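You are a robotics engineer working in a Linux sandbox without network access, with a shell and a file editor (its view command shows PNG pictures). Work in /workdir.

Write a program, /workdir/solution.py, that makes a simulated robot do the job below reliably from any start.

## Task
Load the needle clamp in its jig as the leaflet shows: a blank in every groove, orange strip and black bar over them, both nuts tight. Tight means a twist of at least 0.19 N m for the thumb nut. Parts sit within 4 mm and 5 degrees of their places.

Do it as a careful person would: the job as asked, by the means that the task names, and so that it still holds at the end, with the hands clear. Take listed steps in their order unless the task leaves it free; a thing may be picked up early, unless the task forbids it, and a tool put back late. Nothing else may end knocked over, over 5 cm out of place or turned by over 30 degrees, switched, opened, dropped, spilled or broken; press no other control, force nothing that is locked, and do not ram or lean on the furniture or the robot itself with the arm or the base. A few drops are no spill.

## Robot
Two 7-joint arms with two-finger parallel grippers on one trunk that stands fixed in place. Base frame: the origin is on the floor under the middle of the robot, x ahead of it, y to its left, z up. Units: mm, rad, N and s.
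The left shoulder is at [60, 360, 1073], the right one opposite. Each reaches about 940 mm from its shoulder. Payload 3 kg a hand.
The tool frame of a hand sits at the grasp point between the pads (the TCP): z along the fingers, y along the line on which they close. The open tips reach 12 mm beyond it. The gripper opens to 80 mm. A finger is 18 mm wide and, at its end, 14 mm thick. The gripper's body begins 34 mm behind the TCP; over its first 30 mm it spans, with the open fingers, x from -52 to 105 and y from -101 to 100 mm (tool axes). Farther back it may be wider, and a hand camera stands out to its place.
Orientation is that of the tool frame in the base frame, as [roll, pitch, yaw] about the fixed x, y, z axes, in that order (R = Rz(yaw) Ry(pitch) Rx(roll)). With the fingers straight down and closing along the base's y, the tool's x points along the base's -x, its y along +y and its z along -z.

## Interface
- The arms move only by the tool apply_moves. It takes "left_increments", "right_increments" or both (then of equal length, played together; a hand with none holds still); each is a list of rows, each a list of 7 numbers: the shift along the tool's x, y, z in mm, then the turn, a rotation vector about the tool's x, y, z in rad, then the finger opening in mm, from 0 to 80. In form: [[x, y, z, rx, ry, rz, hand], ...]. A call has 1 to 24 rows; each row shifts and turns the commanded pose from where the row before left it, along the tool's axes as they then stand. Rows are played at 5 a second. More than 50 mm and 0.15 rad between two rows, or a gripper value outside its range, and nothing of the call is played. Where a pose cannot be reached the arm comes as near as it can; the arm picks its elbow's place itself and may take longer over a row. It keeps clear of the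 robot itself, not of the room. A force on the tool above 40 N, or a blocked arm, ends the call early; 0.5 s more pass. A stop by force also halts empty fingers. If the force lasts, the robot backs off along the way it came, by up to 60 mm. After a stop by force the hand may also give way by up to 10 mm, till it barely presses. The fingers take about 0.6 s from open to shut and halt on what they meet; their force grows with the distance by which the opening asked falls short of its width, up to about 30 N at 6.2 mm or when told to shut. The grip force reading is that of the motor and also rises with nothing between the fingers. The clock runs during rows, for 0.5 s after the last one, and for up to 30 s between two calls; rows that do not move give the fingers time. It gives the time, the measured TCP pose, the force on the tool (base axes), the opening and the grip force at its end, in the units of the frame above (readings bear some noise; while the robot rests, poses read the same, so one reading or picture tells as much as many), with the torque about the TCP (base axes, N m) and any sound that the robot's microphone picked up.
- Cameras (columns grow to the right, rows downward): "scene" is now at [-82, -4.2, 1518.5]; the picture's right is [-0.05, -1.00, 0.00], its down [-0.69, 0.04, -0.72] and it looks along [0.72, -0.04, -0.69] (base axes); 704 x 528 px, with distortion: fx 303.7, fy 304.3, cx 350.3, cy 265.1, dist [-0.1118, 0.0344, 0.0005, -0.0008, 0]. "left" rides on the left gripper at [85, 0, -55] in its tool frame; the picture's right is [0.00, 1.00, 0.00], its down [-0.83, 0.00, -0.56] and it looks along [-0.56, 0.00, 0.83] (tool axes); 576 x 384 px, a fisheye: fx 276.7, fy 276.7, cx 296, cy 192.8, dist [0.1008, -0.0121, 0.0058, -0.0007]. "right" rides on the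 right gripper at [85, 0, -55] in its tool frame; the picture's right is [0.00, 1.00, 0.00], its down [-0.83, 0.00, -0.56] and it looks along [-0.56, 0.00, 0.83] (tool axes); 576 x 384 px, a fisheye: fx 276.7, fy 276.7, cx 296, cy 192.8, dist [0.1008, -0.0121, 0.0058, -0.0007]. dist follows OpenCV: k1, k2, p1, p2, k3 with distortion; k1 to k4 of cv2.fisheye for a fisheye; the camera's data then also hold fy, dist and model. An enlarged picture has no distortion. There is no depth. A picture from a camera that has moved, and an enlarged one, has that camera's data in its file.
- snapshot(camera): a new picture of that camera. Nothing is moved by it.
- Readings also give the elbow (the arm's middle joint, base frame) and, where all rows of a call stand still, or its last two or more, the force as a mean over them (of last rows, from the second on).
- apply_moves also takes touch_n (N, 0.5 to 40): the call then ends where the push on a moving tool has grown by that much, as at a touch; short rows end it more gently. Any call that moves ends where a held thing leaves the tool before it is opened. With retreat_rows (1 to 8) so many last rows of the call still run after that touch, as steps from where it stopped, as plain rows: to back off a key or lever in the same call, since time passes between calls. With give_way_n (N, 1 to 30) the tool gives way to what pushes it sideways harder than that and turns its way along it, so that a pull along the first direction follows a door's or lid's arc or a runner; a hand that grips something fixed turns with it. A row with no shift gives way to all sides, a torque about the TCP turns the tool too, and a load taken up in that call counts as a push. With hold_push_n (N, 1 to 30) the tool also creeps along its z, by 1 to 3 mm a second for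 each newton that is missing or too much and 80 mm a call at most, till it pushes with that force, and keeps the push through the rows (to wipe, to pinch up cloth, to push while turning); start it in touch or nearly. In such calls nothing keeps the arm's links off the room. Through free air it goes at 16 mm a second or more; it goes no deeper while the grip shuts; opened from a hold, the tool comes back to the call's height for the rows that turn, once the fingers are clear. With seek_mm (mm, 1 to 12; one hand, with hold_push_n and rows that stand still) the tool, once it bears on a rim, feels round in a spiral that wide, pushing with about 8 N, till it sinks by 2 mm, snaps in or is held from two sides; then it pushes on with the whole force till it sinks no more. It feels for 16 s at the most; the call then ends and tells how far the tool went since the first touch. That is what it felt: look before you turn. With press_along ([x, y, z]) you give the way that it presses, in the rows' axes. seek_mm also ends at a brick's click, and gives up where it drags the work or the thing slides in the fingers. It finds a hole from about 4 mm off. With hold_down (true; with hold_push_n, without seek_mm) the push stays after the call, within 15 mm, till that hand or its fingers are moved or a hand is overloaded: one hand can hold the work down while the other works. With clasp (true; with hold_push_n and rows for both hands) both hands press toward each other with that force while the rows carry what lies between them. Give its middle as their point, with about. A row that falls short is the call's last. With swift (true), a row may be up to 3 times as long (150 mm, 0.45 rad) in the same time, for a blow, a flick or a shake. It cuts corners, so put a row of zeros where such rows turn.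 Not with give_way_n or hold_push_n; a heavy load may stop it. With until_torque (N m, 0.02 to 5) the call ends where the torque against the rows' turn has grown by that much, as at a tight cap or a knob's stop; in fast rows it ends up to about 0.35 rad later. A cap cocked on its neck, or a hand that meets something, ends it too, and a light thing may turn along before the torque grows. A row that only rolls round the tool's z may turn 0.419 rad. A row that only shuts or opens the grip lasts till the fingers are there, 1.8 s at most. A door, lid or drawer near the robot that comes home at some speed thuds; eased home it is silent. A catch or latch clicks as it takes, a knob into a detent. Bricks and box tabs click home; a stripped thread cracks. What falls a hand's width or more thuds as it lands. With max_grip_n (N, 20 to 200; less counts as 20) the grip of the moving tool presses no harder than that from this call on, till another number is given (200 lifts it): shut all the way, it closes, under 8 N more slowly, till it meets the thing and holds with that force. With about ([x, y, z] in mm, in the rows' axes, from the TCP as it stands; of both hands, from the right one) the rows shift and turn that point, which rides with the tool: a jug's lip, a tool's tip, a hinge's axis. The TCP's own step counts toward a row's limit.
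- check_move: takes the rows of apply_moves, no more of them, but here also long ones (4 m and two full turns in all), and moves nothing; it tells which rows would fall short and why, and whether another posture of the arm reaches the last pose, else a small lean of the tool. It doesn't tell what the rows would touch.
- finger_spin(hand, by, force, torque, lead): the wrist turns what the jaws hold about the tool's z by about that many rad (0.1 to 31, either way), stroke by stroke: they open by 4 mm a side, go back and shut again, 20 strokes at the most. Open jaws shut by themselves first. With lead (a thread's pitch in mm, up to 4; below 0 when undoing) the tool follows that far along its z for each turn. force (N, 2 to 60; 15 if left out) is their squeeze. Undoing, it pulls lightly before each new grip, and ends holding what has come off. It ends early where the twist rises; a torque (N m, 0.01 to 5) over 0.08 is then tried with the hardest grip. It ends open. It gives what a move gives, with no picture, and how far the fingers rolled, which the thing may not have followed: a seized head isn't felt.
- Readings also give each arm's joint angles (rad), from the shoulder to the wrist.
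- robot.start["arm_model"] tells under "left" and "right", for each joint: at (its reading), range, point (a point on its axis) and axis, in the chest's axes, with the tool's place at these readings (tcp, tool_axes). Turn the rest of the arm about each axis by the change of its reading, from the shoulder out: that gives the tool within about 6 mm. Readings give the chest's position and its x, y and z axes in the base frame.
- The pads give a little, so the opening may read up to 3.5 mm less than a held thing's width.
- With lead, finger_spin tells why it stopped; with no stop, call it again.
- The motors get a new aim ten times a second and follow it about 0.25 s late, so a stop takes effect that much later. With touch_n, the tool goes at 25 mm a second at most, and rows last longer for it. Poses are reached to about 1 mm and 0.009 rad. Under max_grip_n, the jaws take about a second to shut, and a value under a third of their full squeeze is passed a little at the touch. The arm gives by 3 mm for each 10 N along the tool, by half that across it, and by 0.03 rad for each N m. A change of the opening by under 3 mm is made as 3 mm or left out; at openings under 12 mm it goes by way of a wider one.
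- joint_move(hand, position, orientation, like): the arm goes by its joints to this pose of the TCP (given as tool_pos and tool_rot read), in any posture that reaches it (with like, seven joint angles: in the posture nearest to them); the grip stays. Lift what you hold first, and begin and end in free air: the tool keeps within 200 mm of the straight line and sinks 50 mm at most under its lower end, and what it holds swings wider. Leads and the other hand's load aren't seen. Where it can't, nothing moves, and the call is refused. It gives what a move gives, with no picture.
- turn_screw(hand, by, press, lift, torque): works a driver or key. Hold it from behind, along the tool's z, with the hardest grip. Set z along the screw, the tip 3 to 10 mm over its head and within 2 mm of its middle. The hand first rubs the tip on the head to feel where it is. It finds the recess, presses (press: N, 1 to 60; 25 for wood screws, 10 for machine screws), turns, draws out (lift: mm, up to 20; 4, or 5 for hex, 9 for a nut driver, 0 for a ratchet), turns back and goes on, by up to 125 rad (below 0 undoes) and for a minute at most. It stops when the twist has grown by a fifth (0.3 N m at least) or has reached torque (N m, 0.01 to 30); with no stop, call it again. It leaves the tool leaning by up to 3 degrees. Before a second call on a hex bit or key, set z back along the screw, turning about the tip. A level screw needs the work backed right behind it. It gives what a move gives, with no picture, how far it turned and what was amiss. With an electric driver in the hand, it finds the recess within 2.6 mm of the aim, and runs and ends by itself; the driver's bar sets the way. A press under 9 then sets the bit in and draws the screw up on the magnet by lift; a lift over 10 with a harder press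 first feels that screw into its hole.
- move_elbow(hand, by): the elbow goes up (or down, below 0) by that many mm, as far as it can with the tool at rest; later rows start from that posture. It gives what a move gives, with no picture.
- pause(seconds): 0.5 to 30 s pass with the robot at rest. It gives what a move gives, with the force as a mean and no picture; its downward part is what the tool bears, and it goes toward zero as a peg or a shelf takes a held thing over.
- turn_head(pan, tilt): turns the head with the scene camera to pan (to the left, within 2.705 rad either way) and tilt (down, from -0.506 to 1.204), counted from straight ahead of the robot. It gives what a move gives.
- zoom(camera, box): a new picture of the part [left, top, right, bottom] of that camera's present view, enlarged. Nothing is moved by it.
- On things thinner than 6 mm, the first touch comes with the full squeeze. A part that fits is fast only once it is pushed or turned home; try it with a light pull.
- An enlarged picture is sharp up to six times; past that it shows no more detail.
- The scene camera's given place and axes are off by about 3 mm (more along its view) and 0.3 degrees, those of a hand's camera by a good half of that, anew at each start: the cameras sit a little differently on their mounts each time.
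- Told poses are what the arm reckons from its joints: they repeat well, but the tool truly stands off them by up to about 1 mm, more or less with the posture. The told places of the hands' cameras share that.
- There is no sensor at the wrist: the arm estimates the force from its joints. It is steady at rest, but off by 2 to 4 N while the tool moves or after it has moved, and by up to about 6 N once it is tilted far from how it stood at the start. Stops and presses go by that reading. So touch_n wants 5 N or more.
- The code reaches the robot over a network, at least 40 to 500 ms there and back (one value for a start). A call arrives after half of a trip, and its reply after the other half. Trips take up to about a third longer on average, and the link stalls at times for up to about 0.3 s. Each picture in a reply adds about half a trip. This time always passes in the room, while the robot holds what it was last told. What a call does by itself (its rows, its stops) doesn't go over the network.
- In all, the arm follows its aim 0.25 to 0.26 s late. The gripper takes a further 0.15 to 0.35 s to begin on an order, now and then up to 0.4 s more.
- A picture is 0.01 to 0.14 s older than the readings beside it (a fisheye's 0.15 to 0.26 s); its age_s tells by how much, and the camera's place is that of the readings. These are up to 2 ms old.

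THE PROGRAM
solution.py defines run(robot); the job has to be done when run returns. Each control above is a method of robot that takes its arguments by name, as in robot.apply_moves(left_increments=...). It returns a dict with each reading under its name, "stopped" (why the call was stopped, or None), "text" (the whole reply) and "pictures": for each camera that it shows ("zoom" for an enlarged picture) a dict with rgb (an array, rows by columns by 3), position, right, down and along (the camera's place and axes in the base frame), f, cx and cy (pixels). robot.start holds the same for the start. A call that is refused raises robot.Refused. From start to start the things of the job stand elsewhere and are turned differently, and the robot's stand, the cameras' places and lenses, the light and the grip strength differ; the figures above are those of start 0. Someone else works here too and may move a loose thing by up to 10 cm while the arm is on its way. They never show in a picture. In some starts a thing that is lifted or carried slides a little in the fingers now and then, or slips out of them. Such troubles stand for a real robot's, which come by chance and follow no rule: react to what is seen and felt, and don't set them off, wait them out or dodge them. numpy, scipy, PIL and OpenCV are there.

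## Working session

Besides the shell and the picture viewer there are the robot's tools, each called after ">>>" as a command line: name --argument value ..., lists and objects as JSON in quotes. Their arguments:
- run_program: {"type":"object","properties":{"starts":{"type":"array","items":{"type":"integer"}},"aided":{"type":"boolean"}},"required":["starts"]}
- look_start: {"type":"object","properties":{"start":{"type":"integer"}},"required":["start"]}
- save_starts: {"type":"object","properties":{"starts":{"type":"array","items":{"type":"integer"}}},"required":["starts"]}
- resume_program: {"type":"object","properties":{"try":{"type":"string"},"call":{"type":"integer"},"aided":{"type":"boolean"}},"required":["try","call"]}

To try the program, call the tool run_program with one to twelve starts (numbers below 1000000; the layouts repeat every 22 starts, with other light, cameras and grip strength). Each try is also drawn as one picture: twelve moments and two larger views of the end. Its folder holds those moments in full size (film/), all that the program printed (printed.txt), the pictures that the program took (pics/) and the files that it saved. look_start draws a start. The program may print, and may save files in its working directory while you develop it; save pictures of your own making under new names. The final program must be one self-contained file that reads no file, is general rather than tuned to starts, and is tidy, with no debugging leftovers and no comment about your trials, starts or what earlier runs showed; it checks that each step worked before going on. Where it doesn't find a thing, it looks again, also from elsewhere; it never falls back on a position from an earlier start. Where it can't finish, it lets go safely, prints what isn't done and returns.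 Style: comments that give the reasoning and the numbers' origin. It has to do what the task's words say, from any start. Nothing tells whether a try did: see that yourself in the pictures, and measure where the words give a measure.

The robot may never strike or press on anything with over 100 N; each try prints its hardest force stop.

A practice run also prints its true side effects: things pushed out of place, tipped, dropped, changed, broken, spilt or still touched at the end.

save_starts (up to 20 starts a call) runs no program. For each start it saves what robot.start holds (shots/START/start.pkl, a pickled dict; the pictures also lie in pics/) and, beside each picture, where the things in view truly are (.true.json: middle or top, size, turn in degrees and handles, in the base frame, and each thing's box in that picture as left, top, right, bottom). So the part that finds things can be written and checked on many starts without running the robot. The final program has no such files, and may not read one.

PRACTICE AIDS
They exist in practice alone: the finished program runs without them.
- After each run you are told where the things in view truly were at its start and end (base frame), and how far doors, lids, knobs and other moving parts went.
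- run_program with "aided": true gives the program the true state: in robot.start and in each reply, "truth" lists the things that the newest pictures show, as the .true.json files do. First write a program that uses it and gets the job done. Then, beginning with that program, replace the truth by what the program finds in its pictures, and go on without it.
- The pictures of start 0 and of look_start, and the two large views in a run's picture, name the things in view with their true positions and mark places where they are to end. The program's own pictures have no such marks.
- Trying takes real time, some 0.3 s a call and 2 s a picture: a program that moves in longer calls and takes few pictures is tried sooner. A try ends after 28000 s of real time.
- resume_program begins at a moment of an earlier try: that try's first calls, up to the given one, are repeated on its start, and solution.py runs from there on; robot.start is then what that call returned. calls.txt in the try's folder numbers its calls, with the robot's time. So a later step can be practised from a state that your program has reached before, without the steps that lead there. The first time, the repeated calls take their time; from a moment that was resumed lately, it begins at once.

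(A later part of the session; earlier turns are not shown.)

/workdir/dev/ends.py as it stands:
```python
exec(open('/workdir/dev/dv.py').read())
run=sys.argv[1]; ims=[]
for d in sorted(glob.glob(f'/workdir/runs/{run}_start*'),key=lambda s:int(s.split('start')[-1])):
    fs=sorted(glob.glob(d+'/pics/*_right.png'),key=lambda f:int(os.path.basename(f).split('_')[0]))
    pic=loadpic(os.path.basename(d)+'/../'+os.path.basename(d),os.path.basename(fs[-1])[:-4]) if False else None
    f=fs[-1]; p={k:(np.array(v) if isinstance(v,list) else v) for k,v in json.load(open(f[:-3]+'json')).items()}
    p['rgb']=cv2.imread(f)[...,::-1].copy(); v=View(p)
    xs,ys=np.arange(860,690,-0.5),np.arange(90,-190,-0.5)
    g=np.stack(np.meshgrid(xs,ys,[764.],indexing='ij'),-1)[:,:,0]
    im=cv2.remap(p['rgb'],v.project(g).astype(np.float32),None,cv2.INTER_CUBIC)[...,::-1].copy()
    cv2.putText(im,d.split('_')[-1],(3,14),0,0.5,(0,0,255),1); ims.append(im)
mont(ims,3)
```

>>> run_program --starts '[401,402,403,404,405,406,407,408,409,410,411,412]'

```text
start 401: the program ran to its end; ended at 1282 s after 579 calls; force stops 0; side effects: none; picture: runs/051_start401/film.png
truly, at the start (base frame, mm): grooved clamp jaw middle [643.0, -288.0, 761.0], turned -91.0 degrees; needle blank middle [639.0, 316.0, 762.0], turned -58.0 degrees; needle blank middle [649.0, 301.0, 762.0], turned -58.0 degrees; needle blank middle [660.0, 287.0, 762.0], turned -58.0 degrees; needle blank middle [668.0, 270.0, 762.0], turned -58.0 degrees; needle blank middle [678.0, 255.0, 762.0], turned -58.0 degrees; needle blank middle [689.0, 241.0, 762.0], turned -58.0 degrees; needle blank middle [696.0, 224.0, 762.0], turned -58.0 degrees; needle blank middle [707.0, 210.0, 762.0],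 turned -58.0 degrees; needle blank middle [717.0, 195.0, 762.0], turned -58.0 degrees; needle blank middle [725.0, 179.0, 762.0], turned -58.0 degrees; pressure strip middle [735.0, -354.0, 763.0], turned -77.0 degrees; clamp bar middle [794.0, -341.0, 765.0], turned -77.0 degrees; thumb nut middle [904.0, -280.0, 746.0], turned -64.0 degrees; thumb nut middle [925.0, -372.0, 746.0], turned -78.0 degrees; blank pallet middle [683.0, 248.0, 752.0], turned -58.0 degrees
truly, at the end (base frame, mm): grooved clamp jaw middle [816.0, -50.0, 771.0], turned -90.0 degrees; needle blank middle [775.0, -131.0, 764.0], turned -90.0 degrees; needle blank middle [776.0, -113.0, 764.0], turned -90.0 degrees; needle blank middle [775.0, -95.0, 764.0], turned -90.0 degrees; needle blank middle [775.0, -77.0, 764.0], turned -90.0 degrees; needle blank middle [775.0, -59.0, 764.0], turned -90.0 degrees; needle blank middle [775.0, -41.0, 764.0], turned -90.0 degrees; needle blank middle [775.0, -23.0, 764.0], turned -90.0 degrees; needle blank middle [775.0, -5.0, 764.0], turned -90.0 degrees; needle blank middle [776.0, 13.0, 764.0], turned -90.0 degrees; needle blank middle [775.0, 31.0, 764.0], turned -90.0 degrees; pressure strip middle [807.0, -51.0, 768.0], turned -90.0 degrees; clamp bar middle [807.0, -50.0, 776.0], turned -90.0 degrees; thumb nut middle [807.0, -160.0, 787.0], turned -88.0 degrees; thumb nut middle [807.0, 60.0, 787.0], turned -102.0 degrees; blank pallet middle [683.0, 247.0, 752.0], turned -58.0 degrees
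The clamp is loaded. The nuts took 0.35 and 0.33 N m.

start 402: the program ran to its end; ended at 1122 s after 465 calls; force stops 0; side effects: none; picture: runs/051_start402/film.png
truly, at the start (base frame, mm): grooved clamp jaw middle [654.0, -393.0, 761.0], turned -86.0 degrees; needle blank middle [800.0, 351.0, 762.0], turned -107.0 degrees; needle blank middle [796.0, 334.0, 762.0], turned -107.0 degrees; needle blank middle [792.0, 316.0, 762.0], turned -107.0 degrees; needle blank middle [785.0, 299.0, 762.0], turned -107.0 degrees; needle blank middle [781.0, 282.0, 762.0], turned -107.0 degrees; needle blank middle [776.0, 264.0, 762.0], turned -107.0 degrees; needle blank middle [769.0, 248.0, 762.0], turned -107.0 degrees; needle blank middle [765.0, 230.0, 762.0], turned -107.0 degrees; needle blank middle [761.0, 213.0, 762.0], turned -107.0 degrees; needle blank middle [754.0, 196.0, 762.0], turned -107.0 degrees; pressure strip middle [756.0, -337.0, 763.0], turned -91.0 degrees; clamp bar middle [815.0, -338.0, 765.0], turned -91.0 degrees; thumb nut middle [936.0, -271.0, 746.0], turned -96.0 degrees; thumb nut middle [910.0, -333.0, 746.0], turned -93.0 degrees; blank pallet middle [778.0, 273.0, 752.0], turned -107.0 degrees
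truly, at the end (base frame, mm): grooved clamp jaw middle [816.0, -50.0, 771.0], turned -90.0 degrees; needle blank middle [778.0, -131.0, 764.0], turned -90.0 degrees; needle blank middle [778.0, -113.0, 764.0], turned -90.0 degrees; needle blank middle [777.0, -95.0, 764.0], turned -90.0 degrees; needle blank middle [778.0, -77.0, 764.0], turned -90.0 degrees; needle blank middle [777.0, -59.0, 764.0], turned -90.0 degrees; needle blank middle [777.0, -41.0, 764.0], turned -90.0 degrees; needle blank middle [777.0, -23.0, 764.0], turned -90.0 degrees; needle blank middle [777.0, -5.0, 764.0], turned -90.0 degrees; needle blank middle [776.0, 13.0, 764.0], turned -90.0 degrees; needle blank middle [776.0, 31.0, 764.0], turned -90.0 degrees; pressure strip middle [808.0, -50.0, 768.0], turned -90.0 degrees; clamp bar middle [807.0, -50.0, 776.0], turned -90.0 degrees; thumb nut middle [807.0, 60.0, 787.0], turned -126.0 degrees; thumb nut middle [807.0, -160.0, 787.0], turned -124.0 degrees; blank pallet middle [778.0, 273.0, 752.0], turned -107.0 degrees
The clamp is loaded. The nuts took 0.39 and 0.42 N m.

start 403: the program ran to its end; ended at 1351 s after 627 calls; force stops 0; side effects: none; picture: runs/051_start403/film.png
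truly, at the start (base frame, mm): grooved clamp jaw middle [649.0, -374.0, 761.0], turned -89.0 degrees; needle blank middle [667.0, 305.0, 762.0], turned -67.0 degrees; needle blank middle [675.0, 289.0, 762.0], turned -67.0 degrees; needle blank middle [683.0, 273.0, 762.0], turned -67.0 degrees; needle blank middle [688.0, 255.0, 762.0], turned -67.0 degrees; needle blank middle [696.0, 239.0, 762.0], turned -67.0 degrees; needle blank middle [704.0, 223.0, 762.0], turned -67.0 degrees; needle blank middle [709.0, 206.0, 762.0], turned -67.0 degrees; needle blank middle [717.0, 189.0, 762.0], turned -67.0 degrees; needle blank middle [725.0, 173.0, 762.0], turned -67.0 degrees; needle blank middle [730.0, 156.0, 762.0], turned -67.0 degrees; pressure strip middle [749.0, -347.0, 763.0], turned -96.0 degrees; clamp bar middle [809.0, -353.0, 765.0], turned -96.0 degrees; thumb nut middle [922.0, -210.0, 746.0], turned -94.0 degrees; thumb nut middle [916.0, -329.0, 746.0], turned -91.0 degrees; blank pallet middle [700.0, 231.0, 752.0], turned -67.0 degrees
truly, at the end (base frame, mm): grooved clamp jaw middle [816.0, -49.0, 771.0], turned -90.0 degrees; needle blank middle [777.0, -131.0, 764.0], turned -90.0 degrees; needle blank middle [777.0, -113.0, 764.0], turned -90.0 degrees; needle blank middle [777.0, -95.0, 764.0], turned 90.0 degrees; needle blank middle [778.0, -77.0, 764.0], turned -90.0 degrees; needle blank middle [777.0, -59.0, 764.0], turned -90.0 degrees; needle blank middle [776.0, -41.0, 764.0], turned -90.0 degrees; needle blank middle [777.0, -23.0, 764.0], turned -90.0 degrees; needle blank middle [778.0, -5.0, 764.0], turned 90.0 degrees; needle blank middle [777.0, 13.0, 764.0], turned 90.0 degrees; needle blank middle [777.0, 31.0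, 764.0], turned -90.0 degrees; pressure strip middle [807.0, -49.0, 768.0], turned -90.0 degrees; clamp bar middle [808.0, -49.0, 776.0], turned -90.0 degrees; thumb nut middle [807.0, -159.0, 787.0], turned -120.0 degrees; thumb nut middle [808.0, 61.0, 787.0], turned -117.0 degrees; blank pallet middle [700.0, 230.0, 752.0], turned -67.0 degrees
The clamp is loaded. The nuts took 0.31 and 0.27 N m.

start 404: the program ran to its end; ended at 1230 s after 483 calls; force stops 0; side effects: none; picture: runs/051_start404/film.png
truly, at the start (base frame, mm): grooved clamp jaw middle [635.0, -288.0, 761.0], turned -76.0 degrees; needle blank middle [678.0, 317.0, 762.0], turned -94.0 degrees; needle blank middle [677.0, 299.0, 762.0], turned -94.0 degrees; needle blank middle [677.0, 281.0, 762.0], turned -94.0 degrees; needle blank middle [674.0, 263.0, 762.0], turned -94.0 degrees; needle blank middle [674.0, 245.0, 762.0], turned -94.0 degrees; needle blank middle [674.0, 227.0, 762.0], turned -94.0 degrees; needle blank middle [671.0, 209.0, 762.0], turned -94.0 degrees; needle blank middle [670.0, 191.0, 762.0], turned -94.0 degrees; needle blank middle [670.0, 173.0, 762.0], turned -94.0 degrees; needle blank middle [667.0, 155.0, 762.0], turned -94.0 degrees; pressure strip middle [739.0, -352.0, 763.0], turned -89.0 degrees; clamp bar middle [799.0, -351.0, 765.0], turned -89.0 degrees; thumb nut middle [865.0, -262.0, 746.0], turned -75.0 degrees; thumb nut middle [880.0, -356.0, 746.0], turned -97.0 degrees; blank pallet middle [673.0, 236.0, 752.0], turned -94.0 degrees
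truly, at the end (base frame, mm): grooved clamp jaw middle [816.0, -50.0, 771.0], turned -90.0 degrees; needle blank middle [776.0, -131.0, 764.0], turned -90.0 degrees; needle blank middle [775.0, -113.0, 764.0], turned -90.0 degrees; needle blank middle [776.0, -95.0, 764.0], turned -90.0 degrees; needle blank middle [776.0, -77.0, 764.0], turned -90.0 degrees; needle blank middle [776.0, -59.0, 764.0], turned -90.0 degrees; needle blank middle [776.0, -41.0, 764.0], turned -90.0 degrees; needle blank middle [776.0, -23.0, 764.0], turned -90.0 degrees; needle blank middle [777.0, -5.0, 764.0], turned -90.0 degrees; needle blank middle [775.0, 13.0, 764.0], turned -90.0 degrees; needle blank middle [776.0, 31.0, 764.0], turned -90.0 degrees; pressure strip middle [807.0, -50.0, 768.0], turned -90.0 degrees; clamp bar middle [807.0, -50.0, 776.0], turned -90.0 degrees; thumb nut middle [807.0, 60.0, 787.0], turned -101.0 degrees; thumb nut middle [807.0, -160.0, 787.0], turned -126.0 degrees; blank pallet middle [674.0, 236.0, 752.0], turned -94.0 degrees
Mishap: the nut 1 is not where it was.
The clamp is loaded. The nuts took 0.40 and 0.34 N m.

start 405: the program ran to its end; ended at 1804 s after 690 calls; force stops 0; side effects: none; picture: runs/051_start405/film.png
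truly, at the start (base frame, mm): grooved clamp jaw middle [648.0, -401.0, 761.0], turned -91.0 degrees; needle blank middle [702.0, 313.0, 762.0], turned -98.0 degrees; needle blank middle [701.0, 295.0, 762.0], turned -98.0 degrees; needle blank middle [699.0, 277.0, 762.0], turned -98.0 degrees; needle blank middle [695.0, 259.0, 762.0], turned -98.0 degrees; needle blank middle [694.0, 241.0, 762.0], turned -98.0 degrees; needle blank middle [692.0, 223.0, 762.0], turned -98.0 degrees; needle blank middle [688.0, 206.0, 762.0], turned -98.0 degrees; needle blank middle [687.0, 188.0, 762.0], turned -98.0 degrees; needle blank middle [685.0, 170.0, 762.0], turned -98.0 degrees; needle blank middle [681.0, 152.0, 762.0], turned -98.0 degrees; pressure strip middle [744.0, -357.0, 763.0], turned -91.0 degrees; clamp bar middle [804.0, -358.0, 765.0], turned -91.0 degrees; thumb nut middle [884.0, -275.0, 746.0], turned -62.0 degrees; thumb nut middle [943.0, -336.0, 746.0], turned -98.0 degrees; strip rest middle [774.0, -357.0, 750.0], turned -91.0 degrees
truly, at the end (base frame, mm): grooved clamp jaw middle [816.0, -50.0, 771.0], turned -90.0 degrees; needle blank middle [777.0, -131.0, 764.0], turned -90.0 degrees; needle blank middle [777.0, -113.0, 764.0], turned -90.0 degrees; needle blank middle [777.0, -95.0, 764.0], turned -90.0 degrees; needle blank middle [777.0, -77.0, 764.0], turned -90.0 degrees; needle blank middle [777.0, -59.0, 764.0], turned 90.0 degrees; needle blank middle [776.0, -41.0, 764.0], turned -90.0 degrees; needle blank middle [778.0, -23.0, 764.0], turned -90.0 degrees; needle blank middle [777.0, -5.0, 764.0], turned -90.0 degrees; needle blank middle [777.0, 13.0, 764.0], turned -90.0 degrees; needle blank middle [777.0, 31.0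, 764.0], turned -90.0 degrees; pressure strip middle [808.0, -50.0, 768.0], turned -90.0 degrees; clamp bar middle [807.0, -49.0, 776.0], turned -90.0 degrees; thumb nut middle [807.0, -160.0, 787.0], turned 54.0 degrees; thumb nut middle [807.0, 60.0, 787.0], turned -126.0 degrees; blank pallet middle [693.0, 232.0, 752.0], turned -98.0 degrees
Mishap: the nut 0 slipped out of the right hand.
Mishap: the nut 0 is not where it was.
Mishap: the fingers didn't get the nut 0.
Mishap: the nut 0 is not where it was.
The clamp is loaded. The nuts took 0.29 and 0.30 N m.

start 406: the program ran to its end; ended at 1483 s after 739 calls; force stops 0; side effects: none; picture: runs/051_start406/film.png
truly, at the start (base frame, mm): grooved clamp jaw middle [635.0, -396.0, 761.0], turned -106.0 degrees; needle blank middle [811.0, 368.0, 762.0], turned -112.0 degrees; needle blank middle [805.0, 351.0, 762.0], turned -112.0 degrees; needle blank middle [799.0, 334.0, 762.0], turned -112.0 degrees; needle blank middle [790.0, 318.0, 762.0], turned -112.0 degrees; needle blank middle [784.0, 301.0, 762.0], turned -112.0 degrees; needle blank middle [778.0, 284.0, 762.0], turned -112.0 degrees; needle blank middle [770.0, 268.0, 762.0], turned -112.0 degrees; needle blank middle [764.0, 251.0, 762.0], turned -112.0 degrees; needle blank middle [758.0, 234.0, 762.0], turned -112.0 degrees; needle blank middle [749.0, 218.0, 762.0], turned -112.0 degrees; pressure strip middle [742.0, -381.0, 763.0], turned -90.0 degrees; clamp bar middle [802.0, -381.0, 765.0], turned -90.0 degrees; thumb nut middle [870.0, -276.0, 746.0], turned -95.0 degrees; thumb nut middle [881.0, -348.0, 746.0], turned -75.0 degrees; blank pallet middle [781.0, 293.0, 752.0], turned -112.0 degrees
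truly, at the end (base frame, mm): grooved clamp jaw middle [816.0, -50.0, 771.0], turned -90.0 degrees; needle blank middle [776.0, -131.0, 764.0], turned -90.0 degrees; needle blank middle [777.0, -113.0, 764.0], turned -90.0 degrees; needle blank middle [777.0, -95.0, 764.0], turned -90.0 degrees; needle blank middle [776.0, -77.0, 764.0], turned -90.0 degrees; needle blank middle [777.0, -59.0, 764.0], turned -90.0 degrees; needle blank middle [777.0, -41.0, 764.0], turned -90.0 degrees; needle blank middle [777.0, -23.0, 764.0], turned -90.0 degrees; needle blank middle [776.0, -5.0, 764.0], turned -90.0 degrees; needle blank middle [776.0, 13.0, 764.0], turned 90.0 degrees; needle blank middle [776.0, 31.0, 764.0], turned -90.0 degrees; pressure strip middle [808.0, -49.0, 768.0], turned -90.0 degrees; clamp bar middle [808.0, -49.0, 776.0], turned -90.0 degrees; thumb nut middle [807.0, -160.0, 787.0], turned -117.0 degrees; thumb nut middle [807.0, 60.0, 787.0], turned -104.0 degrees; strip rest middle [772.0, -381.0, 750.0], turned -90.0 degrees
Mishap: the nut 0 is not where it was.
The clamp is loaded. The nuts took 0.29 and 0.29 N m.

start 407: the program ran to its end; ended at 1259 s after 509 calls; force stops 0; side effects: none; picture: runs/051_start407/film.png
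truly, at the start (base frame, mm): grooved clamp jaw middle [616.0, -376.0, 761.0], turned -85.0 degrees; needle blank middle [767.0, 324.0, 762.0], turned -98.0 degrees; needle blank middle [765.0, 306.0, 762.0], turned -98.0 degrees; needle blank middle [764.0, 288.0, 762.0], turned -98.0 degrees; needle blank middle [760.0, 270.0, 762.0], turned -98.0 degrees; needle blank middle [758.0, 252.0, 762.0], turned -98.0 degrees; needle blank middle [757.0, 234.0, 762.0], turned -98.0 degrees; needle blank middle [752.0, 217.0, 762.0], turned -98.0 degrees; needle blank middle [751.0, 199.0, 762.0], turned -98.0 degrees; needle blank middle [750.0, 181.0, 762.0], turned -98.0 degrees; needle blank middle [745.0, 163.0, 762.0], turned -98.0 degrees; pressure strip middle [733.0, -400.0, 763.0], turned -75.0 degrees; clamp bar middle [791.0, -384.0, 765.0], turned -75.0 degrees; thumb nut middle [902.0, -191.0, 746.0], turned -116.0 degrees; thumb nut middle [876.0, -321.0, 746.0], turned -79.0 degrees; blank pallet middle [757.0, 243.0, 752.0], turned -98.0 degrees
truly, at the end (base frame, mm): grooved clamp jaw middle [817.0, -49.0, 771.0], turned -90.0 degrees; needle blank middle [777.0, -131.0, 764.0], turned -90.0 degrees; needle blank middle [777.0, -113.0, 764.0], turned -90.0 degrees; needle blank middle [777.0, -95.0, 764.0], turned -90.0 degrees; needle blank middle [776.0, -77.0, 764.0], turned -90.0 degrees; needle blank middle [776.0, -59.0, 764.0], turned -90.0 degrees; needle blank middle [776.0, -41.0, 764.0], turned -90.0 degrees; needle blank middle [777.0, -23.0, 764.0], turned -90.0 degrees; needle blank middle [776.0, -5.0, 764.0], turned -90.0 degrees; needle blank middle [777.0, 13.0, 764.0], turned 90.0 degrees; needle blank middle [776.0, 31.0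, 764.0], turned -90.0 degrees; pressure strip middle [808.0, -50.0, 768.0], turned -90.0 degrees; clamp bar middle [808.0, -50.0, 776.0], turned -90.0 degrees; thumb nut middle [808.0, -159.0, 787.0], turned -147.0 degrees; thumb nut middle [808.0, 61.0, 787.0], turned -109.0 degrees; strip rest middle [762.0, -392.0, 750.0], turned -75.0 degrees
The clamp is loaded. The nuts took 0.31 and 0.33 N m.

start 408: the program ran to its end; ended at 1057 s after 412 calls; force stops 0; side effects: none; picture: runs/051_start408/film.png
truly, at the start (base frame, mm): grooved clamp jaw middle [630.0, -275.0, 761.0], turned -91.0 degrees; needle blank middle [753.0, 341.0, 762.0], turned -85.0 degrees; needle blank middle [756.0, 324.0, 762.0], turned -85.0 degrees; needle blank middle [758.0, 306.0, 762.0], turned -85.0 degrees; needle blank middle [758.0, 288.0, 762.0], turned -85.0 degrees; needle blank middle [760.0, 270.0, 762.0], turned -85.0 degrees; needle blank middle [762.0, 252.0, 762.0], turned -85.0 degrees; needle blank middle [762.0, 234.0, 762.0], turned -85.0 degrees; needle blank middle [764.0, 216.0, 762.0], turned -85.0 degrees; needle blank middle [767.0, 198.0, 762.0], turned -85.0 degrees; needle blank middle [766.0, 180.0, 762.0], turned -85.0 degrees; pressure strip middle [747.0, -326.0, 763.0], turned -99.0 degrees; clamp bar middle [806.0, -335.0, 765.0], turned -99.0 degrees; thumb nut middle [896.0, -288.0, 746.0], turned -89.0 degrees; thumb nut middle [886.0, -341.0, 746.0], turned -116.0 degrees; blank pallet middle [761.0, 261.0, 752.0], turned -85.0 degrees
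truly, at the end (base frame, mm): grooved clamp jaw middle [816.0, -50.0, 771.0], turned -90.0 degrees; needle blank middle [777.0, -131.0, 764.0], turned -90.0 degrees; needle blank middle [777.0, -113.0, 764.0], turned -90.0 degrees; needle blank middle [777.0, -95.0, 764.0], turned -90.0 degrees; needle blank middle [777.0, -77.0, 764.0], turned -90.0 degrees; needle blank middle [777.0, -59.0, 764.0], turned -90.0 degrees; needle blank middle [775.0, -41.0, 764.0], turned -90.0 degrees; needle blank middle [777.0, -23.0, 764.0], turned -90.0 degrees; needle blank middle [777.0, -5.0, 764.0], turned 90.0 degrees; needle blank middle [777.0, 13.0, 764.0], turned 90.0 degrees; needle blank middle [777.0, 31.0, 764.0], turned -90.0 degrees; pressure strip middle [808.0, -50.0, 768.0], turned -90.0 degrees; clamp bar middle [807.0, -49.0, 776.0], turned -90.0 degrees; thumb nut middle [807.0, -160.0, 787.0], turned -120.0 degrees; thumb nut middle [807.0, 60.0, 787.0], turned -147.0 degrees; blank pallet middle [761.0, 261.0, 752.0], turned -86.0 degrees
The clamp is loaded. The nuts took 0.47 and 0.44 N m.

start 409: the program ran to its end; ended at 1291 s after 582 calls; force stops 0; side effects: none; picture: runs/051_start409/film.png
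truly, at the start (base frame, mm): grooved clamp jaw middle [607.0, -301.0, 761.0], turned -85.0 degrees; needle blank middle [849.0, 333.0, 762.0], turned -102.0 degrees; needle blank middle [846.0, 315.0, 762.0], turned -102.0 degrees; needle blank middle [843.0, 297.0, 762.0], turned -102.0 degrees; needle blank middle [838.0, 280.0, 762.0], turned -102.0 degrees; needle blank middle [835.0, 262.0, 762.0], turned -102.0 degrees; needle blank middle [832.0, 244.0, 762.0], turned -102.0 degrees; needle blank middle [826.0, 227.0, 762.0], turned -102.0 degrees; needle blank middle [824.0, 209.0, 762.0], turned -102.0 degrees; needle blank middle [821.0, 192.0, 762.0], turned -102.0 degrees; needle blank middle [815.0, 174.0, 762.0], turned -102.0 degrees; pressure strip middle [734.0, -398.0, 763.0], turned -72.0 degrees; clamp bar middle [791.0, -379.0, 765.0], turned -72.0 degrees; thumb nut middle [894.0, -226.0, 746.0], turned -59.0 degrees; thumb nut middle [887.0, -322.0, 746.0], turned -66.0 degrees; blank pallet middle [833.0, 253.0, 752.0], turned -102.0 degrees
truly, at the end (base frame, mm): grooved clamp jaw middle [816.0, -50.0, 771.0], turned -90.0 degrees; needle blank middle [777.0, -131.0, 764.0], turned -90.0 degrees; needle blank middle [776.0, -113.0, 764.0], turned -90.0 degrees; needle blank middle [776.0, -95.0, 764.0], turned -90.0 degrees; needle blank middle [776.0, -77.0, 764.0], turned -90.0 degrees; needle blank middle [776.0, -59.0, 764.0], turned -90.0 degrees; needle blank middle [776.0, -41.0, 764.0], turned 90.0 degrees; needle blank middle [776.0, -23.0, 764.0], turned -90.0 degrees; needle blank middle [776.0, -5.0, 764.0], turned -90.0 degrees; needle blank middle [776.0, 13.0, 764.0], turned -90.0 degrees; needle blank middle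 [776.0, 31.0, 764.0], turned -90.0 degrees; pressure strip middle [808.0, -51.0, 768.0], turned -90.0 degrees; clamp bar middle [807.0, -50.0, 776.0], turned -90.0 degrees; thumb nut middle [807.0, 60.0, 787.0], turned -85.0 degrees; thumb nut middle [807.0, -160.0, 787.0], turned -91.0 degrees; strip rest middle [762.0, -389.0, 750.0], turned -72.0 degrees
The clamp is loaded. The nuts took 0.29 and 0.30 N m.

start 410: the program ran to its end; ended at 1261 s after 594 calls; force stops 0; side effects: none; picture: runs/051_start410/film.png
truly, at the start (base frame, mm): grooved clamp jaw middle [596.0, -359.0, 761.0], turned -92.0 degrees; needle blank middle [761.0, 338.0, 762.0], turned -53.0 degrees; needle blank middle [773.0, 324.0, 762.0], turned -53.0 degrees; needle blank middle [785.0, 310.0, 762.0], turned -53.0 degrees; needle blank middle [794.0, 295.0, 762.0], turned -53.0 degrees; needle blank middle [806.0, 281.0, 762.0], turned -53.0 degrees; needle blank middle [817.0, 267.0, 762.0], turned -53.0 degrees; needle blank middle [827.0, 252.0, 762.0], turned -53.0 degrees; needle blank middle [839.0, 238.0, 762.0], turned -53.0 degrees; needle blank middle [850.0, 225.0, 762.0], turned -53.0 degrees; needle blank middle [860.0, 209.0, 762.0], turned -53.0 degrees; pressure strip middle [723.0, -313.0, 763.0], turned -92.0 degrees; clamp bar middle [783.0, -314.0, 765.0], turned -92.0 degrees; thumb nut middle [899.0, -185.0, 746.0], turned -99.0 degrees; thumb nut middle [928.0, -233.0, 746.0], turned -84.0 degrees; strip rest middle [753.0, -313.0, 750.0], turned -92.0 degrees
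truly, at the end (base frame, mm): grooved clamp jaw middle [816.0, -50.0, 771.0], turned -90.0 degrees; needle blank middle [776.0, -131.0, 764.0], turned -90.0 degrees; needle blank middle [777.0, -113.0, 764.0], turned -90.0 degrees; needle blank middle [776.0, -95.0, 764.0], turned -90.0 degrees; needle blank middle [776.0, -77.0, 764.0], turned -90.0 degrees; needle blank middle [776.0, -59.0, 764.0], turned -90.0 degrees; needle blank middle [776.0, -41.0, 764.0], turned -90.0 degrees; needle blank middle [776.0, -23.0, 764.0], turned -90.0 degrees; needle blank middle [777.0, -5.0, 764.0], turned 90.0 degrees; needle blank middle [775.0, 13.0, 764.0], turned -90.0 degrees; needle blank middle [776.0, 31.0, 764.0], turned -90.0 degrees; pressure strip middle [807.0, -50.0, 768.0], turned -90.0 degrees; clamp bar middle [808.0, -49.0, 776.0], turned -90.0 degrees; thumb nut middle [807.0, -160.0, 787.0], turned -127.0 degrees; thumb nut middle [807.0, 60.0, 787.0], turned -104.0 degrees; strip rest middle [753.0, -313.0, 750.0], turned -92.0 degrees
Mishap: the fingers met something on their way to the blank.
The clamp is loaded. The nuts took 0.40 and 0.33 N m.

start 411: the program ran to its end; ended at 1322 s after 651 calls; force stops 0; side effects: none; picture: runs/051_start411/film.png
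truly, at the start (base frame, mm): grooved clamp jaw middle [613.0, -314.0, 761.0], turned -93.0 degrees; needle blank middle [669.0, 312.0, 762.0], turned -72.0 degrees; needle blank middle [675.0, 295.0, 762.0], turned -72.0 degrees; needle blank middle [682.0, 278.0, 762.0], turned -72.0 degrees; needle blank middle [685.0, 260.0, 762.0], turned -72.0 degrees; needle blank middle [692.0, 243.0, 762.0], turned -72.0 degrees; needle blank middle [698.0, 227.0, 762.0], turned -72.0 degrees; needle blank middle [702.0, 209.0, 762.0], turned -72.0 degrees; needle blank middle [708.0, 192.0, 762.0], turned -72.0 degrees; needle blank middle [714.0, 175.0, 762.0], turned -72.0 degrees; needle blank middle [718.0, 157.0, 762.0], turned -72.0 degrees; pressure strip middle [723.0, -314.0, 763.0], turned -96.0 degrees; clamp bar middle [783.0, -320.0, 765.0], turned -96.0 degrees; thumb nut middle [854.0, -261.0, 746.0], turned -89.0 degrees; thumb nut middle [866.0, -370.0, 746.0], turned -78.0 degrees; strip rest middle [753.0, -317.0, 750.0], turned -96.0 degrees
truly, at the end (base frame, mm): grooved clamp jaw middle [816.0, -50.0, 771.0], turned -90.0 degrees; needle blank middle [777.0, -131.0, 764.0], turned -90.0 degrees; needle blank middle [776.0, -113.0, 764.0], turned -90.0 degrees; needle blank middle [778.0, -95.0, 764.0], turned -90.0 degrees; needle blank middle [776.0, -77.0, 764.0], turned -90.0 degrees; needle blank middle [777.0, -59.0, 764.0], turned -90.0 degrees; needle blank middle [777.0, -41.0, 764.0], turned -90.0 degrees; needle blank middle [778.0, -23.0, 764.0], turned -90.0 degrees; needle blank middle [777.0, -5.0, 764.0], turned 90.0 degrees; needle blank middle [776.0, 13.0, 764.0], turned -90.0 degrees; needle blank middle [777.0, 31.0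, 764.0], turned -90.0 degrees; pressure strip middle [807.0, -50.0, 768.0], turned -90.0 degrees; clamp bar middle [807.0, -49.0, 776.0], turned -90.0 degrees; thumb nut middle [807.0, 60.0, 787.0], turned -107.0 degrees; thumb nut middle [807.0, -160.0, 787.0], turned -106.0 degrees; blank pallet middle [695.0, 234.0, 752.0], turned -72.0 degrees
Mishap: the strip slipped out of the right hand.
The clamp is loaded. The nuts took 0.24 and 0.35 N m.

start 412: the program ran to its end; ended at 1570 s after 715 calls; force stops 0; side effects: none; picture: runs/051_start412/film.png
truly, at the start (base frame, mm): grooved clamp jaw middle [619.0, -305.0, 761.0], turned -94.0 degrees; needle blank middle [773.0, 326.0, 762.0], turned -74.0 degrees; needle blank middle [779.0, 309.0, 762.0], turned -74.0 degrees; needle blank middle [785.0, 292.0, 762.0], turned -74.0 degrees; needle blank middle [788.0, 274.0, 762.0], turned -74.0 degrees; needle blank middle [793.0, 257.0, 762.0], turned -74.0 degrees; needle blank middle [799.0, 240.0, 762.0], turned -74.0 degrees; needle blank middle [802.0, 222.0, 762.0], turned -74.0 degrees; needle blank middle [808.0, 205.0, 762.0], turned -74.0 degrees; needle blank middle [814.0, 188.0, 762.0], turned -74.0 degrees; needle blank middle [817.0, 170.0, 762.0], turned -74.0 degrees; pressure strip middle [744.0, -386.0, 763.0], turned -90.0 degrees; clamp bar middle [804.0, -386.0, 765.0], turned -90.0 degrees; thumb nut middle [898.0, -234.0, 746.0], turned -99.0 degrees; thumb nut middle [935.0, -344.0, 746.0], turned -92.0 degrees; strip rest middle [774.0, -386.0, 750.0], turned -90.0 degrees
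truly, at the end (base frame, mm): grooved clamp jaw middle [816.0, -50.0, 771.0], turned -90.0 degrees; needle blank middle [776.0, -131.0, 764.0], turned -90.0 degrees; needle blank middle [776.0, -113.0, 764.0], turned -90.0 degrees; needle blank middle [776.0, -95.0, 764.0], turned -90.0 degrees; needle blank middle [775.0, -77.0, 764.0], turned -90.0 degrees; needle blank middle [776.0, -59.0, 764.0], turned -90.0 degrees; needle blank middle [776.0, -41.0, 764.0], turned -90.0 degrees; needle blank middle [775.0, -23.0, 764.0], turned -90.0 degrees; needle blank middle [775.0, -5.0, 764.0], turned -90.0 degrees; needle blank middle [776.0, 13.0, 764.0], turned 90.0 degrees; needle blank middle [776.0, 31.0, 764.0], turned -90.0 degrees; pressure strip middle [808.0, -50.0, 768.0], turned -90.0 degrees; clamp bar middle [808.0, -49.0, 776.0], turned -90.0 degrees; thumb nut middle [807.0, -160.0, 787.0], turned -128.0 degrees; thumb nut middle [807.0, 60.0, 787.0], turned -117.0 degrees; strip rest middle [774.0, -386.0, 750.0], turned -90.0 degrees
The clamp is loaded. The nuts took 0.23 and 0.28 N m.
```

```bash
cd /workdir && cp solution.py dev/final_051.py && python dev/ends.py 051; ls runs/051_start405 | head; cat runs/051_start405/printed.txt
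```

```text
calls.txt
film
film.png
pics
printed.txt
solution.py
Mishap: the nut 0 slipped out of the right hand.
Mishap: the nut 0 is not where it was.
Mishap: the fingers didn't get the nut 0.
Mishap: the nut 0 is not where it was.
The clamp is loaded. The nuts took 0.29 and 0.30 N m.
```

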